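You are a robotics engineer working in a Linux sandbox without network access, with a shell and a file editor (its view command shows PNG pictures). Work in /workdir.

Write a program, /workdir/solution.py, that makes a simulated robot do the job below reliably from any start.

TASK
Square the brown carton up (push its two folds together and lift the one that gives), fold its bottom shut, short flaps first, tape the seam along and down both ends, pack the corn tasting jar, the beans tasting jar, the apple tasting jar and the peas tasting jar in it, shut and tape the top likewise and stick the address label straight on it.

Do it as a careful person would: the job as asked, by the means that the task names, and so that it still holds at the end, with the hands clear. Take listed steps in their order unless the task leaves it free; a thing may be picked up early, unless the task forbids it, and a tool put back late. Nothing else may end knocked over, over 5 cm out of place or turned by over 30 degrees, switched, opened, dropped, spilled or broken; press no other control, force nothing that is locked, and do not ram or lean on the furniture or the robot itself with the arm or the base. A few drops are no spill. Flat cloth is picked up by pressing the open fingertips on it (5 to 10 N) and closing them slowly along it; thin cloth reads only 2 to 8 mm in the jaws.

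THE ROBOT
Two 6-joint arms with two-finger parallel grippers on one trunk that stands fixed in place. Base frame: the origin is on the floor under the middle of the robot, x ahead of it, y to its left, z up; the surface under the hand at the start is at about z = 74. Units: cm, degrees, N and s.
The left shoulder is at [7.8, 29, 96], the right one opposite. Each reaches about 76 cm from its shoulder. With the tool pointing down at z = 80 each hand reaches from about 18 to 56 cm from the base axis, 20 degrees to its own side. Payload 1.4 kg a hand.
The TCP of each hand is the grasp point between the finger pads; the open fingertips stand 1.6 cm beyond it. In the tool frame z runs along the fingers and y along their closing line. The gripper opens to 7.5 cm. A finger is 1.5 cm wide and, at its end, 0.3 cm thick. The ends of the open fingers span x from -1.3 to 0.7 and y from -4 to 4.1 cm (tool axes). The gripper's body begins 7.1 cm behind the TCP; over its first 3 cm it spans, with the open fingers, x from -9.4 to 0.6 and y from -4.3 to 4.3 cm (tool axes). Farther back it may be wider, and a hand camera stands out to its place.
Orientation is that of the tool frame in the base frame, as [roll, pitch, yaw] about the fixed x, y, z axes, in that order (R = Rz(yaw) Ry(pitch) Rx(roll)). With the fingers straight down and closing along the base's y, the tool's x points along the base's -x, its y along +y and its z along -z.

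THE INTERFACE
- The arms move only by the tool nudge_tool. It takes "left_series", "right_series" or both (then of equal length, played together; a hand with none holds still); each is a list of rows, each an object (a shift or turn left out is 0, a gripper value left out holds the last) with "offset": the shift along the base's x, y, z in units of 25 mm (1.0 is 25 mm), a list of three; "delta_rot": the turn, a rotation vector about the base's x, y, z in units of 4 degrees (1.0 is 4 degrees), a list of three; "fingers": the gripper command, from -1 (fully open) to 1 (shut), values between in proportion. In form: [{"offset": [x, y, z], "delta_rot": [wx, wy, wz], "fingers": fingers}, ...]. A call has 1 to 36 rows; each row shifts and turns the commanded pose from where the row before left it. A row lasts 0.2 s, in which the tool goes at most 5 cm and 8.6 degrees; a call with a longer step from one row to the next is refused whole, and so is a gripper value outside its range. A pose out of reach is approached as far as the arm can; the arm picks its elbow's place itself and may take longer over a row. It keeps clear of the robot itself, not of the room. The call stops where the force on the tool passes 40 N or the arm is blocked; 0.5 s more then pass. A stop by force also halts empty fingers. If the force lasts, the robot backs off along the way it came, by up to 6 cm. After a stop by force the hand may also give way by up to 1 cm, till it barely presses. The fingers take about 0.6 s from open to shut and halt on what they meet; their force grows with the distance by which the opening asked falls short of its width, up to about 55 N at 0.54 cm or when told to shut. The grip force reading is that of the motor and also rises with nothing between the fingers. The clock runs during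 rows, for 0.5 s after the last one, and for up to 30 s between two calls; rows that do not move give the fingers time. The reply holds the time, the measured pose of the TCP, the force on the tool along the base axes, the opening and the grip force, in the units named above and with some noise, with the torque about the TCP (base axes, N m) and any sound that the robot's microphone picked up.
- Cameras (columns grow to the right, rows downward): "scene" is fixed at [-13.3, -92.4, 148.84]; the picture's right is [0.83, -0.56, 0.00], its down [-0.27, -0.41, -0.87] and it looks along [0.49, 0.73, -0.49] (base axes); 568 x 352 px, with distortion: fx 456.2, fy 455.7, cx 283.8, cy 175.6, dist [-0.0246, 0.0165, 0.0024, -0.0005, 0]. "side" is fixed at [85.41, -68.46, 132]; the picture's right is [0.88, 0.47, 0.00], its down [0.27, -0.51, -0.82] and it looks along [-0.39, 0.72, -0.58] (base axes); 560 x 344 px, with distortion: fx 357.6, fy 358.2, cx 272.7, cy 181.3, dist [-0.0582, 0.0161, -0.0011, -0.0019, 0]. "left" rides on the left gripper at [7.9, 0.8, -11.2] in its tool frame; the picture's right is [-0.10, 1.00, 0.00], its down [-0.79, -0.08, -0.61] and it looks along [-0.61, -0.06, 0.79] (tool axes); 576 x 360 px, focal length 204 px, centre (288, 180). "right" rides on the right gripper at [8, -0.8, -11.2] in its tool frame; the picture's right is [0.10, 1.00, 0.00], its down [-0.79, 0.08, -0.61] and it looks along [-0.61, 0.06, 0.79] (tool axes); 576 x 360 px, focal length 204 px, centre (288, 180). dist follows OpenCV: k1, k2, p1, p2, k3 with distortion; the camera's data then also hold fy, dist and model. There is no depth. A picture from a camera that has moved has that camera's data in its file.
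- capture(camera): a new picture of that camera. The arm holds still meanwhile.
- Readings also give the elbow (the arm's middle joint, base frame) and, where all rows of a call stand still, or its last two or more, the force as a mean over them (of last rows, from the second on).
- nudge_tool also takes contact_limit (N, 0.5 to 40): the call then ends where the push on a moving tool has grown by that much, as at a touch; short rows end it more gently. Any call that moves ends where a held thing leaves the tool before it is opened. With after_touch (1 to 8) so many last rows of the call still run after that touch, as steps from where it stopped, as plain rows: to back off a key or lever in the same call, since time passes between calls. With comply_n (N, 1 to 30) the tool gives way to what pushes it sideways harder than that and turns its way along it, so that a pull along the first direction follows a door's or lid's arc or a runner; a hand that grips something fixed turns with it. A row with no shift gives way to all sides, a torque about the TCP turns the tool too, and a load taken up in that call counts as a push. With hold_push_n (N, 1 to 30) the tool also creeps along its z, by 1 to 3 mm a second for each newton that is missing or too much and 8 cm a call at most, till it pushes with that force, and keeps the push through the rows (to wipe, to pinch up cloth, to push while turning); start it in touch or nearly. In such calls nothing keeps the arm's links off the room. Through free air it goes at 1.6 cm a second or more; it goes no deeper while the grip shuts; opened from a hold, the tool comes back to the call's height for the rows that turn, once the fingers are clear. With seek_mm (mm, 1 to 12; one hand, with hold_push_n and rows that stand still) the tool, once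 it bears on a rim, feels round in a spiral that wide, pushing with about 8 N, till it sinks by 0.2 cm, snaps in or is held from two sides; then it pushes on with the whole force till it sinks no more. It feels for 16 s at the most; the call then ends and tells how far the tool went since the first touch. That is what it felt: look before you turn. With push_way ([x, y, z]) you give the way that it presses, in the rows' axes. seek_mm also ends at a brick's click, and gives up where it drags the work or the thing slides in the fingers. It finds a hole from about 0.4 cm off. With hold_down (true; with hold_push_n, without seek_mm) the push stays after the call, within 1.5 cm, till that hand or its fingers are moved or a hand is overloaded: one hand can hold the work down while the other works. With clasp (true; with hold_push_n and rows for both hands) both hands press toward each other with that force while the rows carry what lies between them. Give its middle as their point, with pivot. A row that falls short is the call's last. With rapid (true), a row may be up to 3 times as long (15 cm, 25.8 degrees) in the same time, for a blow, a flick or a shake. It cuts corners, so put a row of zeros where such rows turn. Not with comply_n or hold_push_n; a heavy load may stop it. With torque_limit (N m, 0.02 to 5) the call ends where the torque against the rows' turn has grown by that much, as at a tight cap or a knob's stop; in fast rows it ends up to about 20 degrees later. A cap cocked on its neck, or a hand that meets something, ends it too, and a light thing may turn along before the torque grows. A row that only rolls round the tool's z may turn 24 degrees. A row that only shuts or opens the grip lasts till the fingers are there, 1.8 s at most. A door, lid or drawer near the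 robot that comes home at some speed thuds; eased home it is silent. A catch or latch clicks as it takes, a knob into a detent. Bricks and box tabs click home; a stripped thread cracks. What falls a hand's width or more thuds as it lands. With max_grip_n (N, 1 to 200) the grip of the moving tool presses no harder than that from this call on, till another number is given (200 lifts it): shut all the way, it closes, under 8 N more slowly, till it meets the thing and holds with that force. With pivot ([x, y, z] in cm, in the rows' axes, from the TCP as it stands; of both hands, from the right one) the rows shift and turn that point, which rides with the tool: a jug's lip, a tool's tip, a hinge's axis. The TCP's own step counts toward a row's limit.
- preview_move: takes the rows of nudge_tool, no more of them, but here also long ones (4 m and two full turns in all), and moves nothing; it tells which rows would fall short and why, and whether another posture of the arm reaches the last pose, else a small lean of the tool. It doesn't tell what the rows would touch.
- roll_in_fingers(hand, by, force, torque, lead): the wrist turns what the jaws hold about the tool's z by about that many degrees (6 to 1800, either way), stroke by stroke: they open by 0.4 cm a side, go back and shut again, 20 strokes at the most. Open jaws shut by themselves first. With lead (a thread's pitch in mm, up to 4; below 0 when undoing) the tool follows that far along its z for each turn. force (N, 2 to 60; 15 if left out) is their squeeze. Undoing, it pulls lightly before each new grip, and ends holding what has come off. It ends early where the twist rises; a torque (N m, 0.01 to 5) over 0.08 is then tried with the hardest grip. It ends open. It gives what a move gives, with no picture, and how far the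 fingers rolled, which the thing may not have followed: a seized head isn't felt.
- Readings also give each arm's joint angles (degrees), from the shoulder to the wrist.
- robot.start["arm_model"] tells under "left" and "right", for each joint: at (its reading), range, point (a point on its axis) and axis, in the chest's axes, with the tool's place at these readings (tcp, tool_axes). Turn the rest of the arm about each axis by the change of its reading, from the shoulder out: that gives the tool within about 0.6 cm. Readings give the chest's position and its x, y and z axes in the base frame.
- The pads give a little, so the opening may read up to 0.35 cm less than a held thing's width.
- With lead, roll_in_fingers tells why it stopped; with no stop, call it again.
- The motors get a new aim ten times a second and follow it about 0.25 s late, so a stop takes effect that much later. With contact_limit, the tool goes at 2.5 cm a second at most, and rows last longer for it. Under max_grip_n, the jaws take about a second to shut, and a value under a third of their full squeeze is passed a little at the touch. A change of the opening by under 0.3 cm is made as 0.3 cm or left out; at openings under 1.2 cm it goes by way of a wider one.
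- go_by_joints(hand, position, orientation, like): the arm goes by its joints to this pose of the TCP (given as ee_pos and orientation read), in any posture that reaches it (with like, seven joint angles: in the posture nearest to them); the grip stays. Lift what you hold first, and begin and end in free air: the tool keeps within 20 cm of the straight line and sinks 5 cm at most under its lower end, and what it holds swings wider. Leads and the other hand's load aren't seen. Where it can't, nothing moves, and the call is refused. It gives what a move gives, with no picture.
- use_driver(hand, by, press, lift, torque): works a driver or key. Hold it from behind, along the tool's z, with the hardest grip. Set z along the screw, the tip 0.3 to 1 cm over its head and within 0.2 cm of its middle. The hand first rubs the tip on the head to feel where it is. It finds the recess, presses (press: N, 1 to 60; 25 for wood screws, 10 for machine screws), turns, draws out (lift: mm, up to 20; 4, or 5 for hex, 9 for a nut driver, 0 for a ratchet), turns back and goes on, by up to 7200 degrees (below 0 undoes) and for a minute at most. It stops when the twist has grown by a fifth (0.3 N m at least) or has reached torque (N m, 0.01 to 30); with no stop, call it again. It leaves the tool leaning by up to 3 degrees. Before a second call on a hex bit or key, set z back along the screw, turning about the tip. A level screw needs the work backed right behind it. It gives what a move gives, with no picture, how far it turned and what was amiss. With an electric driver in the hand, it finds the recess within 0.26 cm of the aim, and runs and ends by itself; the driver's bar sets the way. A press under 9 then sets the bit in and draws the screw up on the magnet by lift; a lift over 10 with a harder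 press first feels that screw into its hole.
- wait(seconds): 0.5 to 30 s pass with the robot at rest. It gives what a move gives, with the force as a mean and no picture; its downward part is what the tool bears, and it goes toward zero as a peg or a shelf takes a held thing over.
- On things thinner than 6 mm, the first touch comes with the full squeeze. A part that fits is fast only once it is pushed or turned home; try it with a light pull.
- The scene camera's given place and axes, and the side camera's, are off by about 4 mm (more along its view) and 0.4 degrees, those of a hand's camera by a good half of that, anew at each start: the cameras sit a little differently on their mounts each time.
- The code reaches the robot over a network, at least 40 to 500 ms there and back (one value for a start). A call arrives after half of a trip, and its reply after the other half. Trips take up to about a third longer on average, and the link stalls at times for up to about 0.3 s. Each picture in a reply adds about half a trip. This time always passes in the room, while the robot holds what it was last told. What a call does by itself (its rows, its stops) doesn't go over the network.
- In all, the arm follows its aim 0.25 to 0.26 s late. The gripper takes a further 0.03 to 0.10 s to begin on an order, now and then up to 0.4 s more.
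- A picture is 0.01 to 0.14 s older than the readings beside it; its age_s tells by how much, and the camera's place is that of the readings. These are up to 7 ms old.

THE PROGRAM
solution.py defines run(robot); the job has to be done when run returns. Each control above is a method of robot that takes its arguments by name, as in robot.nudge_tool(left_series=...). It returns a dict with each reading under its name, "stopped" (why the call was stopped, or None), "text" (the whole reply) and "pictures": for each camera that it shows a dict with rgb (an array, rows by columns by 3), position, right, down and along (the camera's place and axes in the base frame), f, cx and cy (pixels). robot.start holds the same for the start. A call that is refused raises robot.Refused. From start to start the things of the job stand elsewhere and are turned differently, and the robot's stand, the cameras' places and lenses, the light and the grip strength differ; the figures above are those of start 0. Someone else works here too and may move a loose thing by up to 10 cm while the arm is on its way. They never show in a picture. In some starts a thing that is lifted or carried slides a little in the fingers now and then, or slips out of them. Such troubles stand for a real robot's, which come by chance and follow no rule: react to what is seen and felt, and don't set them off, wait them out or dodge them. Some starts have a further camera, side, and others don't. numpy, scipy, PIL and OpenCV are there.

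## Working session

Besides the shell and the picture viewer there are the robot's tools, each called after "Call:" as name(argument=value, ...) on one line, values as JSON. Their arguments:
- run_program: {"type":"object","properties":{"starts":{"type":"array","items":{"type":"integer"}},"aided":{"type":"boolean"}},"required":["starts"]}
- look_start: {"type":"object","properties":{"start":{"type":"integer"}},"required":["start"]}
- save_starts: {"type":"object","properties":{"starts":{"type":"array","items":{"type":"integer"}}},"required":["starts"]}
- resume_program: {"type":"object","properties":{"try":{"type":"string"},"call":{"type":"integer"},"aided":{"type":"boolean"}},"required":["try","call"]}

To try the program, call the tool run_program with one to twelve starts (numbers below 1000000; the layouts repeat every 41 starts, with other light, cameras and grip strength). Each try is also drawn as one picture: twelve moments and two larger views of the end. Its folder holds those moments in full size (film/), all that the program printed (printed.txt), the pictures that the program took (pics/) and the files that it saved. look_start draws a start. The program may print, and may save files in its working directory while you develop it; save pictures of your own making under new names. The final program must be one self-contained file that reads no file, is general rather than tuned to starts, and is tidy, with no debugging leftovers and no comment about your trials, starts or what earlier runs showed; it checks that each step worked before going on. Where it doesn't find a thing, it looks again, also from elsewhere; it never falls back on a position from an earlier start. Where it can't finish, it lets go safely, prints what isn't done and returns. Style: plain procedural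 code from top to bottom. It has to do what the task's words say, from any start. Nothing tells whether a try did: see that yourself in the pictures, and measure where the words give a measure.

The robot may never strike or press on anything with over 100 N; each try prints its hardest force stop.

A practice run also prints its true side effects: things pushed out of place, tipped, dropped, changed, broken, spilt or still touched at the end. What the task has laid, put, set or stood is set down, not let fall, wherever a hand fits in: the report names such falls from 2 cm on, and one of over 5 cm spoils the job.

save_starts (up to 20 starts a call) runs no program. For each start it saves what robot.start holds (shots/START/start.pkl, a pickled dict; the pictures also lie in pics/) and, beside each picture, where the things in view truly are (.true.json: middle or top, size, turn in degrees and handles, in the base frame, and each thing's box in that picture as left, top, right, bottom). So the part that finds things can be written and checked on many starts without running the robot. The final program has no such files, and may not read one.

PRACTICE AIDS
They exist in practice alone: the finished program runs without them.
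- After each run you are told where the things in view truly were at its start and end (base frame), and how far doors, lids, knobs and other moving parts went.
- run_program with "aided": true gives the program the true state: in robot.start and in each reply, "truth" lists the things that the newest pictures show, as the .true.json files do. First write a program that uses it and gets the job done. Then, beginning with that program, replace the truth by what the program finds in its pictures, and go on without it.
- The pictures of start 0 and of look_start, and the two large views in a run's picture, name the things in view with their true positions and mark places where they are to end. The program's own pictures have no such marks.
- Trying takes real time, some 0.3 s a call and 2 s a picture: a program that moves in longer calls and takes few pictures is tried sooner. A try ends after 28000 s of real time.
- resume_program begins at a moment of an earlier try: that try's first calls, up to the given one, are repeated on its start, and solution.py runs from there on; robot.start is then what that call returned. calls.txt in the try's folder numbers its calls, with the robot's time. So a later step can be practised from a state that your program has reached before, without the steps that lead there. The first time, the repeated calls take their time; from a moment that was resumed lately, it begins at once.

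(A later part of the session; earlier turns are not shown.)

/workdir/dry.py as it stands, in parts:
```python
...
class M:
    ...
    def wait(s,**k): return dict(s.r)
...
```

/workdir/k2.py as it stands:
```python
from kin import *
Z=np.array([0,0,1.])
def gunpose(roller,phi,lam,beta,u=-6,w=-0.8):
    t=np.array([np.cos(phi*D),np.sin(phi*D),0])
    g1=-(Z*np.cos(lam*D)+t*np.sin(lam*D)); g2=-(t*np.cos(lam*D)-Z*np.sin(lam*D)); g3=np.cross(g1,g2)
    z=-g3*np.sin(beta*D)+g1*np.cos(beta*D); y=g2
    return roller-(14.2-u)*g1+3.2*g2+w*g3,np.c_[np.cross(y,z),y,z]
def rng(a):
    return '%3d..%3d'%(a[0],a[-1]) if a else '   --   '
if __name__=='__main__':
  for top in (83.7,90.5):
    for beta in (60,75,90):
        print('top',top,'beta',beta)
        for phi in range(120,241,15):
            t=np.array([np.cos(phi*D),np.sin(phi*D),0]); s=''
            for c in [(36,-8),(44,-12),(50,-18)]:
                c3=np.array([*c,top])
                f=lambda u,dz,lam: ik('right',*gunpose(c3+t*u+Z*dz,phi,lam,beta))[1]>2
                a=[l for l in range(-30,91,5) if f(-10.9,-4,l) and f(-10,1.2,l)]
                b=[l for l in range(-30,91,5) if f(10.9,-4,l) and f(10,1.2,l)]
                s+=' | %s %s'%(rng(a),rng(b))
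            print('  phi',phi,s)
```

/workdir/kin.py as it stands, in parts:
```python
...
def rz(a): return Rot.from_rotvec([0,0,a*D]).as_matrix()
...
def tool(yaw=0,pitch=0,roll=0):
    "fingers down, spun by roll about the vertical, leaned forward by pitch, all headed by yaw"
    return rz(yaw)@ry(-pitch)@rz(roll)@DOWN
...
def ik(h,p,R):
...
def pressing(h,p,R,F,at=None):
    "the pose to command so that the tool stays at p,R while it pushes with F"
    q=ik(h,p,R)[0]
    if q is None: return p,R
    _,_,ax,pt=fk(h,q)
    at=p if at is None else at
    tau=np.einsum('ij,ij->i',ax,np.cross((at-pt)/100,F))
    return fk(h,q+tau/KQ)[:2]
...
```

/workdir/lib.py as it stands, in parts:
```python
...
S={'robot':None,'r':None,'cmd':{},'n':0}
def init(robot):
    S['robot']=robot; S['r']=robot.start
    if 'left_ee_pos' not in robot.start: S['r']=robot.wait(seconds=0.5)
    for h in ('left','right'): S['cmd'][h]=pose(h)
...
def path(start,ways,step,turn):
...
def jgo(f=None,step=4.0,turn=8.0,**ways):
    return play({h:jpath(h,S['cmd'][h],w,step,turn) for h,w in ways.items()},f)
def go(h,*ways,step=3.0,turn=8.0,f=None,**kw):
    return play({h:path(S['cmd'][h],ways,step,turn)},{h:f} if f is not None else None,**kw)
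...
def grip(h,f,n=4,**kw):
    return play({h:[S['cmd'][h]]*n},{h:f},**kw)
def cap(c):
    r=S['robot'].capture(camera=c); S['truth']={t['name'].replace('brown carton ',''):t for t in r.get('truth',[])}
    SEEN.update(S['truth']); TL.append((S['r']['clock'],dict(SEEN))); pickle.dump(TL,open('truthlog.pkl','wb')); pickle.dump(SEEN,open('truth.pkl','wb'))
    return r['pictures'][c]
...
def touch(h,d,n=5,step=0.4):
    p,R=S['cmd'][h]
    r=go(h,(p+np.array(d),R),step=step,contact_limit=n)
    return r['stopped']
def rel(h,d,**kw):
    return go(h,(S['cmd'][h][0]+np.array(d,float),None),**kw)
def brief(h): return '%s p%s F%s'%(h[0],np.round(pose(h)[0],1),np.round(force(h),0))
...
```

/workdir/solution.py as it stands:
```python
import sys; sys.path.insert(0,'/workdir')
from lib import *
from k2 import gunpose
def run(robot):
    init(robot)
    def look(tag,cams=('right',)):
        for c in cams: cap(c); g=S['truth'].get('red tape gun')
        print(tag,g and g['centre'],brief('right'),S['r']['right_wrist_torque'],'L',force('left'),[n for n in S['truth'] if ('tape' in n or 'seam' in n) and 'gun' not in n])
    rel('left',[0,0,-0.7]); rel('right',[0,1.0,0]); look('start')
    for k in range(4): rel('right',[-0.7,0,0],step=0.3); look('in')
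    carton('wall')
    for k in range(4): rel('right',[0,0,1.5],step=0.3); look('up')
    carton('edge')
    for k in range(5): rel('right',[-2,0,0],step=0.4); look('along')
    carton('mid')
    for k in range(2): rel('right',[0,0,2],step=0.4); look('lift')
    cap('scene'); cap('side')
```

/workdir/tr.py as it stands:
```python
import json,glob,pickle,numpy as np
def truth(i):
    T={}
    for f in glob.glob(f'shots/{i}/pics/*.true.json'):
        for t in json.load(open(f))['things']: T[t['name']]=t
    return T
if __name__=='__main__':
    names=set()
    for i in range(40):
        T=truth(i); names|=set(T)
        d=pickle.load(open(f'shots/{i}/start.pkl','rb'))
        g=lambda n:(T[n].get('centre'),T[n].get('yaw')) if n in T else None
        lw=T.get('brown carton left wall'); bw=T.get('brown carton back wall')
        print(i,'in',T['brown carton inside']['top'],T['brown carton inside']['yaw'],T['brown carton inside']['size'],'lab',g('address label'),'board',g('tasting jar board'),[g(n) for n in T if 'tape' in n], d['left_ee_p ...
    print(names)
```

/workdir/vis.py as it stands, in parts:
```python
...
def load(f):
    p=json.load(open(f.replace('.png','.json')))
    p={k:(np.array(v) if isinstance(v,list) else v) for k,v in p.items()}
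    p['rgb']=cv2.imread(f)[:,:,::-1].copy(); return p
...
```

```bash
cd /workdir && ls tmp runs/016_start13/pics runs/018_start13/pics runs/021_start13/pics runs/017_start13/pics | head -300; cat crop.py up.py mont.py vis.py
```

```text
runs/016_start13/pics:
033_scene.json
033_scene.png
035_right.json
035_right.png
037_right.json
037_right.png
040_right.json
040_right.png
042_right.json
042_right.png
051_right.json
051_right.png
052_side.json
052_side.png
053_scene.json
053_scene.png

runs/017_start13/pics:
034_scene.json
034_scene.png
038_right.json
038_right.png
047_right.json
047_right.png
048_side.json
048_side.png
049_scene.json
049_scene.png

runs/018_start13/pics:
052_left.json
052_left.png
054_left.json
054_left.png
056_left.json
056_left.png
059_left.json
059_left.png

runs/021_start13/pics:
007_scene.json
007_scene.png
013_right.json
013_right.png
021_side.json
021_side.png
022_left.json
022_left.png
025_left.json
025_left.png
033_left.json
033_left.png
034_side.json
034_side.png
039_left.json
039_left.png
040_side.json
040_side.png
041_scene.json
041_scene.png

tmp:
a.png
b.png
b.py
f.py
g.py
lay.py
log.pkl
p.py
q.py
s033.py
t26.pkl
truth.pkl
truthlog.pkl
# crop.py out cols scale cx cy cz halfpx files... : crops round a base-frame point
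import sys,cv2,numpy as np,json
out=sys.argv[1]; cols=int(sys.argv[2]); s=float(sys.argv[3]); P=np.array(list(map(float,sys.argv[4:7]))); hw=int(sys.argv[7]); ims=[]
for f in sys.argv[8:]:
    im=cv2.imread(f); j=json.load(open(f[:-4]+'.json')); d=P-j['position']
    u=int(j['cx']+j['f']*(d@j['right'])/(d@j['along'])); v=int(j['cy']+j['f']*(d@j['down'])/(d@j['along']))
    im=cv2.copyMakeBorder(im,400,400,400,400,cv2.BORDER_CONSTANT)[400+v-int(hw*.8):400+v+int(hw*.8),400+u-hw:400+u+hw]
    im=cv2.resize(im,None,fx=s,fy=s,interpolation=cv2.INTER_CUBIC); cv2.putText(im,f.split('/')[-1][:-4],(3,12),0,0.45,(0,255,0),1); ims.append(im)
while len(ims)%cols: ims.append(ims[0]*0)
cv2.imwrite(out,np.vstack([np.hstack(ims[i:i+cols]) for i in range(0,len(ims),cols)]))
import sys,cv2,numpy as np
# up.py out scale [x0 y0 x1 y1] in
a=sys.argv
out=a[1]; s=float(a[2])
im=cv2.imread(a[-1])
if len(a)==8:
    x0,y0,x1,y1=map(int,a[3:7]); im=im[y0:y1,x0:x1]
cv2.imwrite(out,cv2.resize(im,None,fx=s,fy=s,interpolation=cv2.INTER_CUBIC))
import sys,cv2,numpy as np,os
# mont.py out cols scale files...
out=sys.argv[1]; cols=int(sys.argv[2]); s=float(sys.argv[3])
ims=[]
for f in sys.argv[4:]:
    im=cv2.imread(f)
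    if im is None: continue
    im=cv2.resize(im,None,fx=s,fy=s,interpolation=cv2.INTER_AREA if s<1 else cv2.INTER_CUBIC)
    cv2.putText(im,'/'.join(f.split('/')[-3:])[-34:],(3,12),cv2.FONT_HERSHEY_SIMPLEX,0.42,(0,255,0),1)
    ims.append(im)
H=max(i.shape[0] for i in ims); W=max(i.shape[1] for i in ims)
rows=(len(ims)+cols-1)//cols
M=np.zeros((rows*H,cols*W,3),np.uint8)
for k,i in enumerate(ims):
    M[(k//cols)*H:(k//cols)*H+i.shape[0],(k%cols)*W:(k%cols)*W+i.shape[1]]=i
cv2.imwrite(out,M)
import numpy as np,cv2,json,pickle
def load(f):
    p=json.load(open(f.replace('.png','.json')))
    p={k:(np.array(v) if isinstance(v,list) else v) for k,v in p.items()}
    p['rgb']=cv2.imread(f)[:,:,::-1].copy(); return p
def project(p,X):
    X=np.asarray(X,float)-p['position']
    z=X@p['along']; x=X@p['right']/z; y=X@p['down']/z
    if 'dist' in p:
        k1,k2,p1,p2,k3=p['dist']; r2=np.minimum(x*x+y*y,1.5); s=1+r2*(k1+r2*(k2+r2*k3))
        x,y=x*s+2*p1*x*y+p2*(r2+2*x*x),y*s+p1*(r2+2*y*y)+2*p2*x*y
    u=np.stack([p['cx']+p['f']*x,p['cy']+p.get('fy',p['f'])*y],-1)
    u[z<=0.5]=-1e4
    return u
def ray(p,u):
    u=np.asarray(u,float)
    K=np.array([[p['f'],0,p['cx']],[0,p.get('fy',p['f']),p['cy']],[0,0,1]])
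    n=cv2.undistortPoints(u.reshape(-1,1,2),K,np.array(p.get('dist',np.zeros(5)),float)).reshape(u.shape)
    return n[...,:1]*p['right']+n[...,1:]*p['down']+p['along']
def onplane(p,u,z):
    d=ray(p,u); return p['position']+d*((z-p['position'][2])/d[...,2:])
def ortho(p,z,x0=10,x1=90,y0=-75,y1=50,s=4):
    xs=x1-(np.arange(int((x1-x0)*s))+.5)/s; ys=y1-(np.arange(int((y1-y0)*s))+.5)/s
    X=np.stack(np.broadcast_arrays(xs[:,None],ys[None,:],z),-1)
    u=project(p,X).astype(np.float32)
    return cv2.remap(p['rgb'],u[...,0],u[...,1],cv2.INTER_LINEAR)
```

View /workdir/start0/pics/000_scene.png

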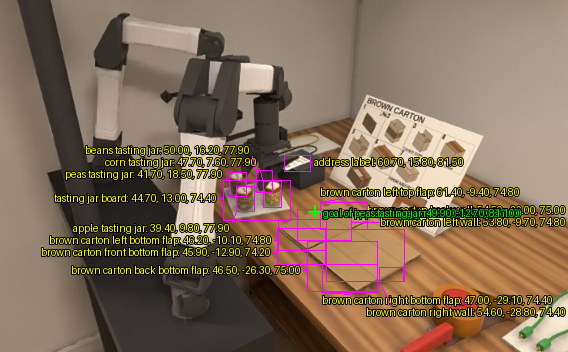

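```bash
cd /workdir && python mont.py tmp/a.png 2 1.5 runs/016_start13/pics/035_right.png runs/016_start13/pics/037_right.png runs/016_start13/pics/040_right.png runs/016_start13/pics/042_right.png; python mont.py tmp/b.png 2 1.5 runs/018_start13/pics/05*_left.png; cat shots/13/pics/*scene.true.json | python -c "
import json,sys
for t in json.load(sys.stdin):
    if 'tape' in t['name'] or 'label' in t['name'] or 'plac' in t['name']: print(t)
"
```

```text
Traceback (most recent call last):
  File "<string>", line 4, in <module>
    if 'tape' in t['name'] or 'label' in t['name'] or 'plac' in t['name']: print(t)
                 ~^^^^^^^^
TypeError: string indices must be integers, not 'str'
```

View /workdir/tmp/a.png

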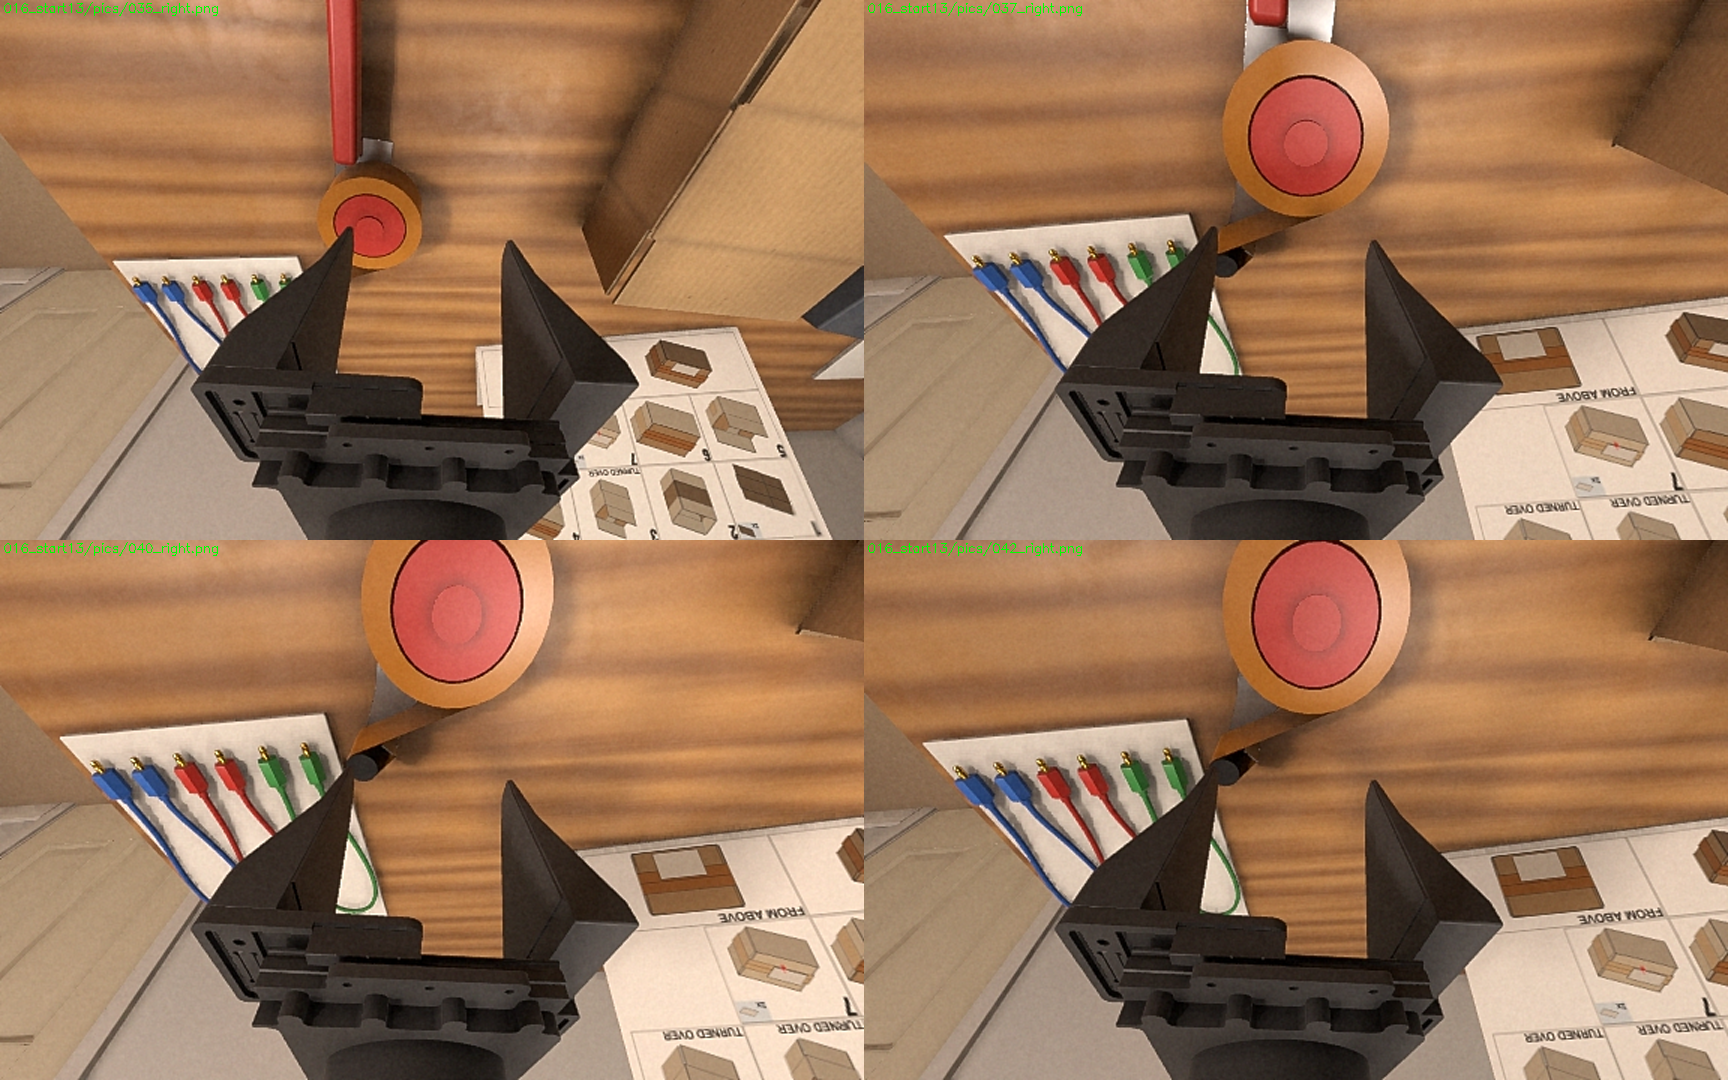

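View /workdir/tmp/b.png

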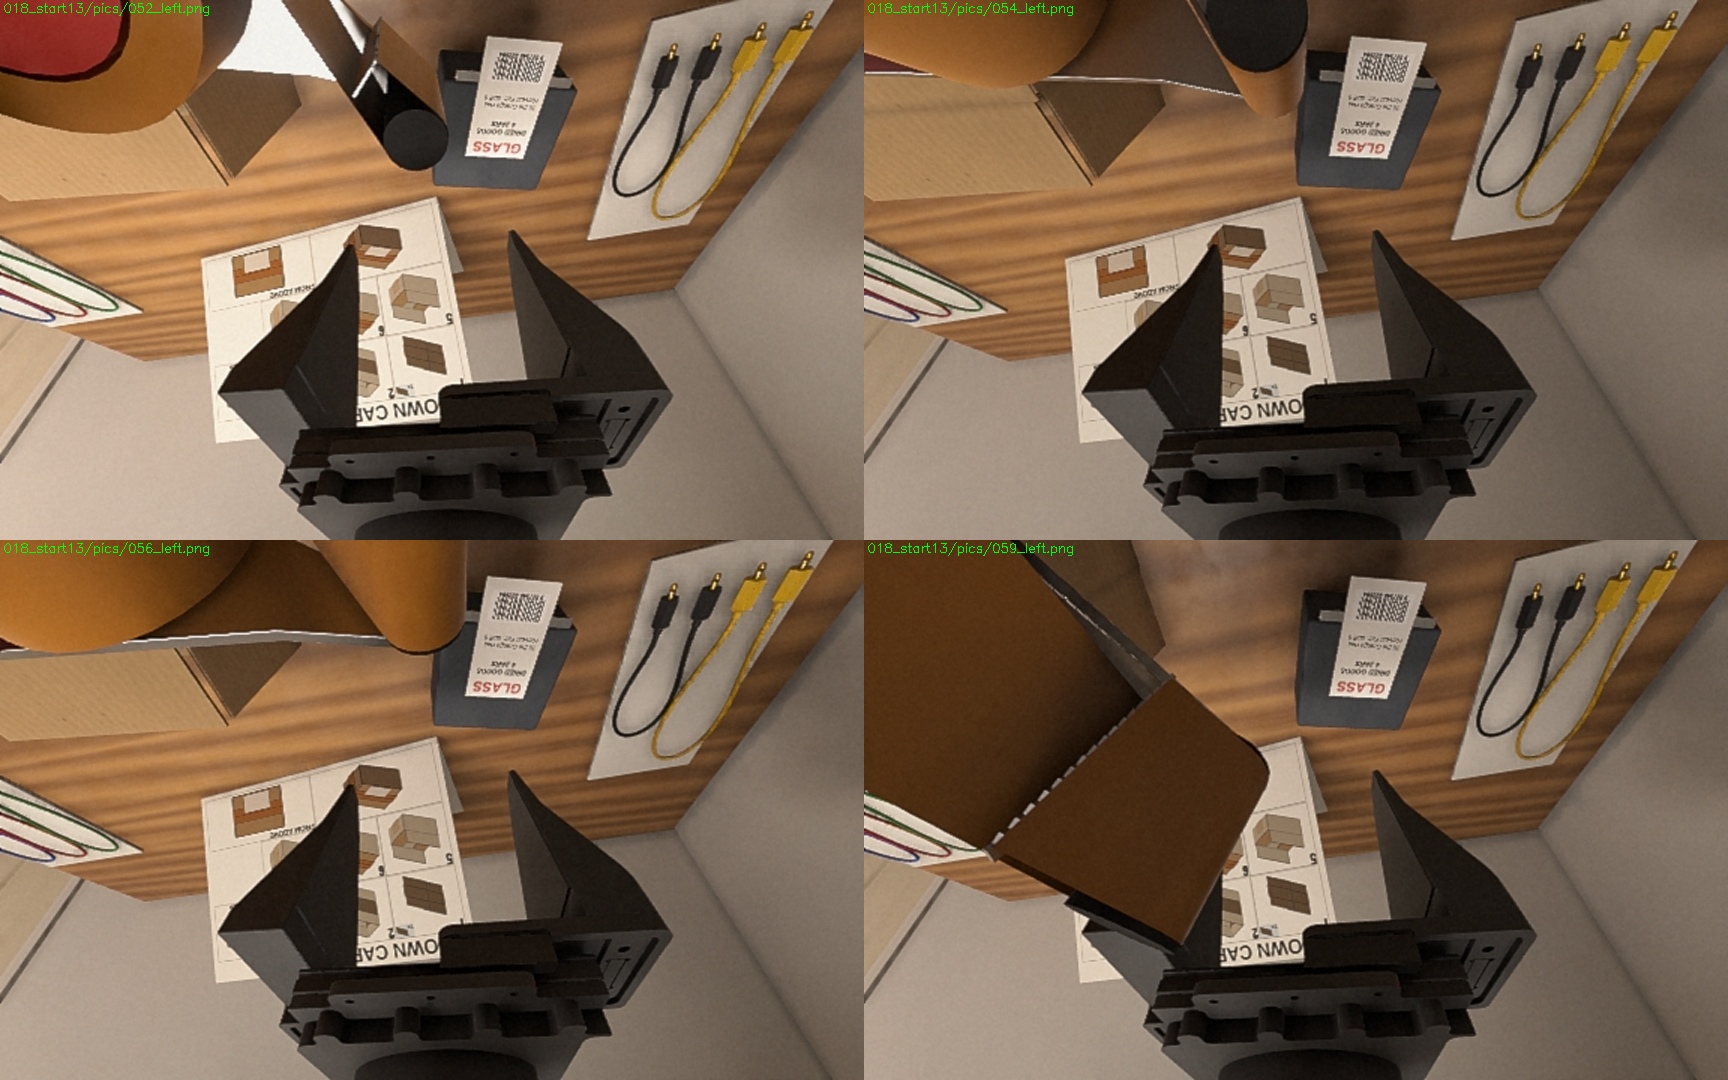

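```bash
cd /workdir && python - <<'E'
import json,glob
for f in glob.glob('shots/13/pics/*scene.true.json'):
    d=json.load(open(f)); print(d.keys() if isinstance(d,dict) else '')
    for k,v in d.items():
        if isinstance(v,list):
            for t in v:
                if any(w in t['name'] for w in ('tape','label','inside','board')) or t['name']=='brown carton': print(t)
        else: print(k,v)
E
cat runs/040_start13/printed.txt | cut -c1-220; cat dry.py; ls runs/040_start13/pics | head -60
```

```text
dict_keys(['time_s', 'things'])
time_s 0.0
{'name': 'brown carton', 'centre': [32.4, 1.0, 74.2], 'size': [19.0, 9.1, 0.4], 'yaw': -92.0, 'tilt': 0, 'foot_top_z': [74.0, 74.3]}
{'name': 'brown carton inside', 'top': [28.4, 1.1, 81.1], 'size': [17.8, 12.3], 'yaw': -92.0}
{'name': 'address label', 'centre': [45.7, 21.6, 81.5], 'size': [6.0, 10.0, 0.0], 'yaw': -101.0, 'tilt': 0, 'foot_top_z': [81.4, 81.6], 'box': [328, 155, 359, 183]}
{'name': 'tasting jar board', 'centre': [26.1, 31.4, 74.4], 'size': [18.0, 17.0, 0.8], 'yaw': -96.0, 'tilt': 0, 'foot_top_z': [74.0, 74.8], 'box': [294, 118, 356, 159]}
start [58.8, -11.5, 100.3] r p[ 54.9 -10.  105.6] F[-2.  0. -5.] [0.09, 0.19, 0.02] L [ 0.9 -0.2  8. ] []
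in [58.5, -11.5, 100.5] r p[ 54.5 -10.  105.7] F[ 3. -0. -3.] [0.07, 0.02, -0.01] L [ 0.4 -0.1  8. ] []
in [58.1, -11.5, 100.7] r p[ 54.  -10.1 105.9] F[ 4. -1. -3.] [0.13, -0.12, -0.03] L [0.3 0.4 8.4] []
in [57.7, -11.5, 101.0] r p[ 53.4 -10.  106. ] F[ 5.  1. -3.] [0.1, -0.22, -0.03] L [0.6 0.1 8.7] []
in [57.3, -11.5, 101.2] r p[ 52.9 -10.  106.1] F[ 6.  0. -3.] [0.12, -0.3, -0.04] L [-0.2 -0.6  9.4] []
wall O [ 47.1 -11.5  85.7] a [-1.    0.   -0.04] c [ 0.04 -0.   -1.  ] sh 87 B: l94 r93 f90 b90 T: r0 b4
up [57.0, -11.5, 102.2] r p[ 52.7 -10.  107.3] F[ 3. -0. -6.] [0.12, -0.19, 0.03] L [ 0.2 -0.8  9.5] []
up [56.9, -11.5, 103.7] r p[ 52.6 -10.  108.8] F[ 4. -0. -4.] [0.08, -0.17, 0.02] L [0.2 0.2 7.4] []
up [56.8, -11.6, 105.3] r p[ 52.6 -10.  110.3] F[-1.  0. -5.] [0.03, -0.13, 0.03] L [ 0.  -0.3  7.8] []
up [56.2, -11.5, 106.4] r p[ 52.3 -10.  111.6] F[-3. -0. -6.] [0.0, 0.19, -0.01] L [ 0.3 -0.5  7.7] []
edge O [ 47.4 -11.3  85.4] a [-1.   -0.01 -0.  ] c [ 0.  0. -1.] sh 88 B: l93 r93 f90 b90 T: r0 b3
along [54.2, -11.5, 106.4] r p[ 50.4 -10.  111.7] F[ 2. -1. -4.] [0.1, 0.22, 0.0] L [0.3 0.  8.3] []
along [52.1, -11.4, 106.4] r p[ 48.2 -10.  111.7] F[ 2. -1. -2.] [0.04, 0.2, 0.0] L [ 0.1 -1.2  7.9] []
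along [50.1, -11.4, 106.4] r p[ 46.2 -10.  111.7] F[ 1.  0. -3.] [0.1, 0.2, 0.0] L [-0.7  0.2  8.1] []
along [48.0, -11.4, 106.4] r p[ 44.2  -9.9 111.7] F[ 3. -0. -2.] [0.01, 0.21, 0.02] L [-0.1 -0.2  8. ] []
along [46.2, -11.5, 106.5] r p[ 42.3 -10.  111.7] F[ 4. -1. -4.] [0.05, 0.12, 0.02] L [-1.3 -0.3  8.4] []
mid O [ 47.4 -11.3  85.4] a [-1.   -0.01 -0.  ] c [ 0.  0. -1.] sh 88 B: l93 r93 f90 b90 T: r0 b3
lift [46.1, -11.4, 108.5] r p[ 42.3 -10.  113.7] F[-1.  0. -4.] [0.08, 0.19, 0.01] L [1.2 0.4 7.9] []
lift [46.0, -11.4, 110.5] r p[ 42.2 -10.  115.7] F[-2.  1. -6.] [0.05, 0.15, -0.02] L [ 0.1 -0.3  8.2] []
# dry.py RUN CALL : run solution.py on a kinematic mock from that moment
import sys,os,glob,pickle,runpy,numpy as np
from scipy.spatial.transform import Rotation as Rot
run=glob.glob('/workdir/runs/%s_*'%sys.argv[1])[0]; call=int(sys.argv[2])
t=0 if call==0 else float([l.split()[1] for l in open(run+'/calls.txt') if l.split()[0]==str(call)][0])
st=pickle.load(open('/workdir/shots/%d/start.pkl'%(int(run.split('start')[1])%41),'rb'))
r={k:v for k,v in st.items() if k!='pictures'}
if os.path.exists(run+'/log.pkl'):
    for e in pickle.load(open(run+'/log.pkl','rb')):
        if e['r']['clock']<=t+0.06: r=e['r']
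T=pickle.load(open(run+'/truth.pkl','rb')) if os.path.exists(run+'/truth.pkl') else {}
if os.path.exists(run+'/truthlog.pkl'):
    for tt,TT in pickle.load(open(run+'/truthlog.pkl','rb')):
        if tt<=t+0.06: T=TT
if len(sys.argv)>4: T=pickle.load(open(glob.glob('/workdir/runs/%s_*'%sys.argv[4])[0]+'/truth.pkl','rb'))
if not T:
    sys.path.insert(0,'/workdir'); from tr import truth; os.chdir('/workdir'); T=truth(int(run.split('start')[1])%41)
class M:
    class Refused(Exception): pass
    def __init__(s): s.r=dict(r,text='',stopped=None,truth=list(T.values())); s.start=dict(s.r); s.n=0
    def nudge_tool(s,**k):
        for h in('left','right'):
            for row in k.get(h+'_series',[]):
                o=np.array(row['offset'])*2.5; w=np.array(row['delta_rot'])*4
                assert np.linalg.norm(o)<5.01 and np.linalg.norm(w)<8.61,(o,w)
                s.r[h+'_ee_pos']=np.array(s.r[h+'_ee_pos'])+o
                s.r[h+'_orientation']=(Rot.from_rotvec(w,degrees=True)*Rot.from_euler('xyz',s.r[h+'_orientation'],degrees=True)).as_euler('xyz',degrees=True)
        return dict(s.r)
    def wait(s,**k): return dict(s.r)
    def capture(s,camera): return {'pictures':{camera:st['pictures'].get(camera)},'truth':list(T.values())}
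os.chdir('/workdir/tmp')
import io,contextlib
with contextlib.redirect_stdout(io.StringIO()) if len(sys.argv)<4 else contextlib.nullcontext():
    try: runpy.run_path('/workdir/solution.py')['run'](M()); err=None
    except Exception as e:
        import traceback; err=[f for f in traceback.extract_tb(e.__traceback__) if 'solution' in f.filename][-1].lineno,repr(e)
print('dry:',err or 'ok')
283_right.json
283_right.png
285_right.json
285_right.png
287_right.json
287_right.png
289_right.json
289_right.png
291_right.json
291_right.png
292_scene.json
292_scene.png
293_side.json
293_side.png
295_right.json
295_right.png
297_right.json
297_right.png
299_right.json
299_right.png
301_right.json
301_right.png
302_scene.json
302_scene.png
303_side.json
303_side.png
305_right.json
305_right.png
307_right.json
307_right.png
309_right.json
309_right.png
311_right.json
311_right.png
313_right.json
313_right.png
314_scene.json
314_scene.png
315_side.json
315_side.png
317_right.json
317_right.png
319_right.json
319_right.png
320_scene.json
320_scene.png
321_side.json
321_side.png
```

```bash
cd /workdir && python - <<'E'
from tr import truth
from k2 import *
T=truth(0)
for n in T:
    if 'gun' in n or n in('brown carton','inside','brown carton inside'): print(T[n])
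for lam in (-10,0,10,25,40,55,70,85):
    print(lam,[round(ik('right',*gunpose(np.array([x,-20,76.4]),180,lam,60))[1]) for x in (58,54,50,46,42)])
E
python mont.py tmp/a.png 3 1.0 runs/040_start13/pics/{283,291,297,301,307,319}_right.png
```

```text
{'name': 'brown carton inside', 'top': [49.9, -12.7, 81.1], 'size': [17.8, 12.3], 'yaw': -87.0}
-10 [-49, -30, -10, -6, 3]
0 [-24, -5, 5, 13, 18]
10 [5, 18, 25, 28, 28]
25 [26, 25, 25, 25, 25]
40 [23, 23, 22, 22, 21]
55 [21, 20, 19, 17, 13]
70 [18, 17, 15, 8, 2]
85 [-19, -28, -38, -48, -37]
```

View /workdir/tmp/a.png

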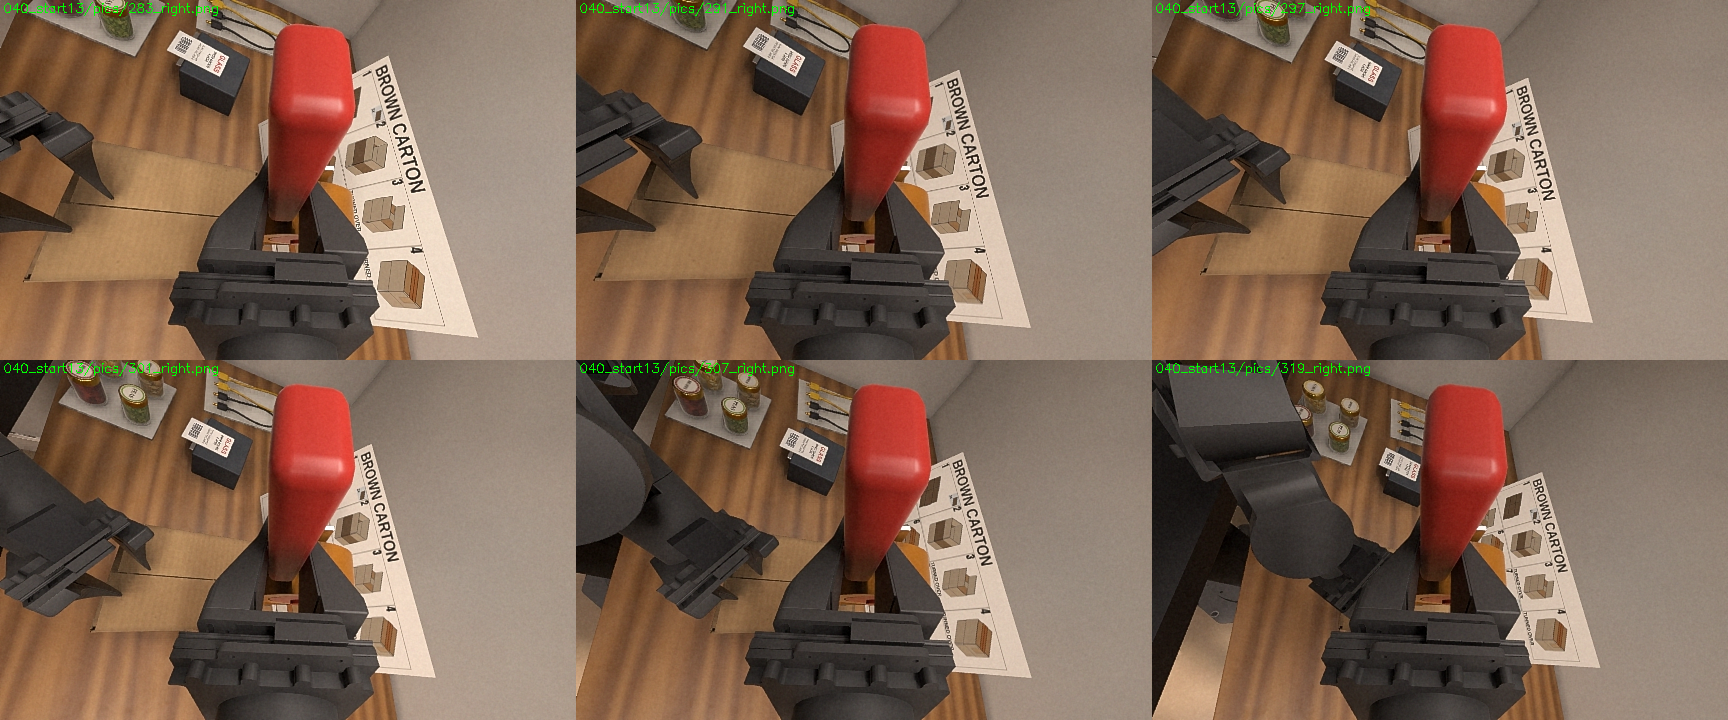

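```bash
cd /workdir && cat > solution.py <<'E'
import sys; sys.path.insert(0,'/workdir')
from lib import *
from k2 import gunpose
def run(robot):
    init(robot)
    jgo(right=[([40,-46,102],tool(-15,20))]); cap('right'); g=S['truth'].get('red tape gun'); print(g)
    g=g or {'centre':[48,-52,76.9],'yaw':-4}
    c=np.array(g['centre']); yw=(g['yaw']+90)%180-90; A=rz(yw)
    h=c+A@[-6,-1.85,-0.8]; R=tool(yw,30)
    jgo(right=[(h-R[:,2]*10,R)],f={'right':-0.3})
    go('right',(h,None),step=1.5); grip('right',1,6,max_grip_n=200); rel('right',Z*18,step=2)
    def G(x,dz,lam): return gunpose(np.array([x,-20,76.3+dz]),180,lam,60)
    jgo(right=[G(56,8,35)],left=[([44,-6,87],tool(-55,45))],turn=6,f={'left':-1})
    def look(tag,cams=('left',)):
        for c in cams: cap(c)
        g=S['truth'].get('red tape gun')
        print(tag,g and g['centre'],brief('right'),S['r']['right_wrist_torque'],[n for n in S['truth'] if ('tape' in n or 'seam' in n) and 'gun' not in n])
    go('right',G(56,4,35),step=1); look('above',('left','side','scene'))
    touch('right',[0,0,-6],8); look('touch')
    rel('right',[0,0,-0.5],step=0.3); look('press')
    for k in range(4): rel('right',[-2.5,0,0],step=0.4); look('roll')
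    rel('right',[0,0,4],step=0.4); look('lift',('left','side','scene'))
E
python dry.py 003 0
```

```text
dry: ok
```

Call:
run_program(starts=[0], aided=true)

```text
start 0: the program ran to its end; ended at 37 s after 27 calls; force stops 0; side effects: gift gun is still touched; picture: runs/041_start0/film.png
truly, at the start (base frame, cm): corn tasting jar middle [47.7, 7.6, 77.9], turned 75.0 degrees; brown carton inside top [49.9, -12.7, 81.1], turned -87.0 degrees; beans tasting jar middle [50.0, 16.2, 77.9], turned 75.0 degrees; apple tasting jar middle [39.4, 9.8, 77.9], turned 75.0 degrees; peas tasting jar middle [41.7, 18.5, 77.9], turned 75.0 degrees; address label middle [60.7, 15.8, 81.5], turned -85.0 degrees; brown carton left bottom flap middle [46.2, -10.1, 74.8], turned to 0.0 degrees (shut 90.0, open 0.0); brown carton front bottom flap middle [45.9, -12.9, 74.2], turned to 0.0 degrees (shut 90.0, open 0.0); tasting jar board middle [44.7, 13.0, 74.4], turned 75.0 degrees; brown carton left wall middle [53.8, -9.7, 74.8], turned to 2.0 degrees (shut 90.0, open 0.0); brown carton back bottom flap middle [46.5, -26.3, 75.0], turned to 0.0 degrees (shut 90.0, open 0.0); brown carton right bottom flap middle [47.0, -29.1, 74.4], turned to -0.0 degrees (shut 90.0, open 0.0); brown carton back wall middle [54.5, -26.0, 75.0], turned to 178.0 degrees (shut 90.0, open 0.0); brown carton left top flap middle [61.4, -9.4, 74.8], turned to 0.0 degrees (shut 90.0, open 0.0); brown carton right wall middle [54.6, -28.8, 74.4], turned to 2.0 degrees (shut 90.0, open 0.0); brown carton front top flap middle [61.9, -12.2, 74.2], turned to 0.0 degrees (shut 90.0, open 0.0)
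truly, at the end (base frame, cm): brown carton middle [53.9, -12.5, 74.2], turned -87.0 degrees; corn tasting jar middle [47.7, 7.6, 77.9], turned 75.0 degrees; brown carton inside top [49.9, -12.7, 81.1], turned -87.0 degrees; beans tasting jar middle [50.0, 16.2, 77.9], turned 75.0 degrees; apple tasting jar middle [39.4, 9.8, 77.9], turned 75.0 degrees; peas tasting jar middle [41.7, 18.5, 77.9], turned 75.0 degrees; address label middle [60.7, 15.8, 81.5], turned -85.0 degrees; red tape gun middle [41.9, -20.2, 92.6], turned -1.0 degrees; brown carton left bottom flap middle [46.2, -10.1, 74.8], turned to 0.0 degrees (shut 90.0, open 0.0); brown carton front bottom flap middle [45.9, -12.9, 74.2], turned to 0.0 degrees (shut 90.0, open 0.0); brown carton left wall middle [53.8, -9.7, 74.8], turned to 2.0 degrees (shut 90.0, open 0.0); brown carton left top flap middle [61.4, -9.4, 74.8], turned to 0.0 degrees (shut 90.0, open 0.0); tasting jar board middle [44.7, 13.0, 74.4], turned 75.0 degrees; brown carton front top flap middle [61.9, -12.2, 74.2], turned to 0.0 degrees (shut 90.0, open 0.0); brown carton back bottom flap middle [46.5, -26.3, 75.0], turned to 0.5 degrees (shut 90.0, open 0.0); brown carton back wall middle [54.5, -26.0, 75.0], turned to 178.0 degrees (shut 90.0, open 0.0)
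truly, parts that move: brown carton left bottom flap turns from 90 (shut) to 0 (open) degrees: 0 at the start, 0 to 0 on the way, 0 at the end; brown carton front bottom flap turns from 90 (shut) to 0 (open) degrees: 0 at the start, 0 to 0 on the way, 0 at the end; brown carton left wall turns from 90 (shut) to 0 (open) degrees: 2 at the start, 2 to 2 on the way, 2 at the end; brown carton back bottom flap turns from 90 (shut) to 0 (open) degrees: 0 at the start, 0 to 0.5 on the way, 0.5 at the end; brown carton right bottom flap turns from 90 (shut) to 0 (open) degrees: -0 at the start, -0 to -0 on the way, -0 at the end; brown carton back wall turns from 90 (shut) to 0 (open) degrees: 178 at the start, 178 to 178 on the way, 178 at the end; brown carton left top flap turns from 90 (shut) to 0 (open) degrees: 0 at the start, 0 to 0 on the way, 0 at the end; brown carton right wall turns from 90 (shut) to 0 (open) degrees: 2 at the start, 2 to 2 on the way, 2 at the end
{'name': 'red tape gun', 'centre': [52.7, -54.3, 76.9], 'size': [30.7, 12.5, 5.8], 'yaw': -1.0, 'tilt': 0, 'foot_top_z': [74.0, 79.8], 'handles': [[43.3, -55.8, 76.9]]}
above [51.5, -20.6, 93.4] r p[ 46.8 -19.3  97.8] F[-1. -1. -3.] [0.06, 0.31, -0.01] []
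touch [52.4, -19.8, 90.4] r p[ 47.2 -19.2  94. ] F[ 2.  0. -3.] [-0.01, -0.2, 0.06] []
press [52.4, -19.9, 90.3] r p[ 47.2 -19.1  93.7] F[0. 0. 0.] [-0.07, -0.14, -0.01] []
roll [50.1, -19.8, 90.2] r p[ 44.9 -19.2  93.6] F[ 3. -1.  1.] [-0.05, -0.35, 0.0] []
roll [47.6, -19.8, 90.2] r p[ 42.3 -19.2  93.6] F[ 1. -0.  1.] [-0.1, -0.3, 0.02] []
roll [45.2, -19.8, 90.2] r p[ 39.9 -19.2  93.6] F[ 3. -1. -1.] [-0.05, -0.33, -0.05] []
roll [42.7, -19.8, 90.2] r p[ 37.4 -19.2  93.6] F[ 0. -1.  0.] [-0.04, -0.32, -0.02] []
lift [41.9, -20.2, 92.6] r p[ 37.  -19.2  96.6] F[ 0. -1. -6.] [0.01, 0.26, 0.05] []
```

```bash
cd /workdir && ls runs/041_start0/pics/*.png | tr '\n' ' '; cat runs/041_start0/calls.txt | cut -c1-100; P=runs/041_start0/pics; python mont.py tmp/a.png 3 1.0 $(ls $P/*left.png | sed -n '1p;2p;5p;7p;8p') $(ls $P/*side.png | tail -1)
```

```text
runs/041_start0/pics/000_left.png runs/041_start0/pics/000_right.png runs/041_start0/pics/000_scene.png runs/041_start0/pics/000_side.png runs/041_start0/pics/002_right.png runs/041_start0/pics/011_left.png runs/041_start0/pics/012_side.png runs/041_start0/pics/013_scene.png runs/041_start0/pics/015_left.png runs/041_start0/pics/018_left.png runs/041_start0/pics/020_left.png runs/041_start0/pics/022_left.png runs/041_start0/pics/025_left.png runs/041_start0/pics/027_left.png runs/041_start0/pics/030_left.png runs/041_start0/pics/031_side.png runs/041_start0/pics/032_scene.png 1 2.8 s nudge_tool
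2 3.0 s capture
3 4.9 s nudge_tool
4 7.0 s nudge_tool
5 9.2 s nudge_tool
6 11.7 s nudge_tool
7 16.6 s nudge_tool
8 18.1 s nudge_tool
9 18.4 s capture
10 18.6 s capture
11 18.9 s capture
12 22.6 s nudge_tool
13 22.8 s capture
14 23.9 s nudge_tool
15 24.0 s capture
16 26.2 s nudge_tool
17 26.4 s capture
18 28.5 s nudge_tool
19 28.6 s capture
20 30.7 s nudge_tool
21 30.9 s capture
22 33.0 s nudge_tool
23 33.1 s capture
24 35.9 s nudge_tool
25 36.0 s capture
26 36.3 s capture
27 36.5 s capture
```

View /workdir/tmp/a.png

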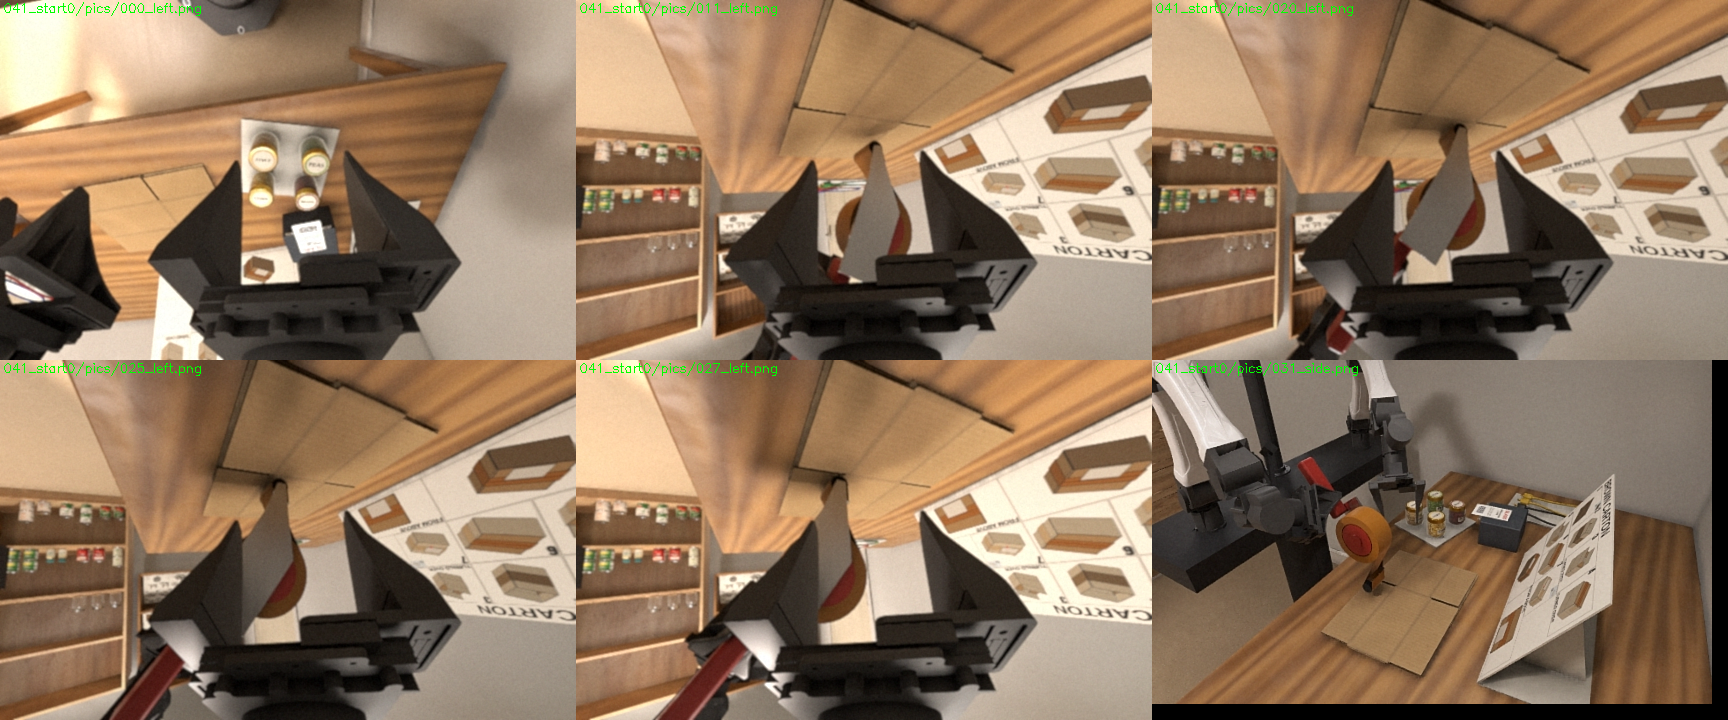

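```bash
cd /workdir && cat > solution.py <<'E'
import sys; sys.path.insert(0,'/workdir')
from lib import *
from k2 import gunpose
def run(robot):
    init(robot)
    def G(x,dz,lam,F=0,y=-20):
        r=np.array([x,y,76.3+dz]); p,R=gunpose(r,180,lam,60)
        return pressing('right',p,R,np.array([0,0,-F+4.0]),at=r if F else None)
    def look(tag,cams=('side',)):
        for c in cams: cap(c)
        g=S['truth'].get('red tape gun')
        print(tag,g and g['centre'],brief('right'),S['r']['right_wrist_torque'],[n for n in S['truth'] if ('tape' in n or 'seam' in n) and 'gun' not in n])
    for lam,F,x0,x1 in ((35,18,56,48),(10,15,54,46),(60,12,58,50),(25,15,48,55)):
        go('right',G(x0,4,lam),step=2); go('right',G(x0,0,lam),step=0.6); go('right',G(x0,0,lam,F),step=0.3,turn=1); S['r']=robot.wait(seconds=1.0); print(lam,brief('right'))
        go('right',G(x1,0,lam,F),step=0.4); look('rolled')
        go('right',G(x1,0,lam),G(x1,4,lam),step=0.5,turn=2); look('lift')
E
python dry.py 041 11
```

```text
dry: ok
```

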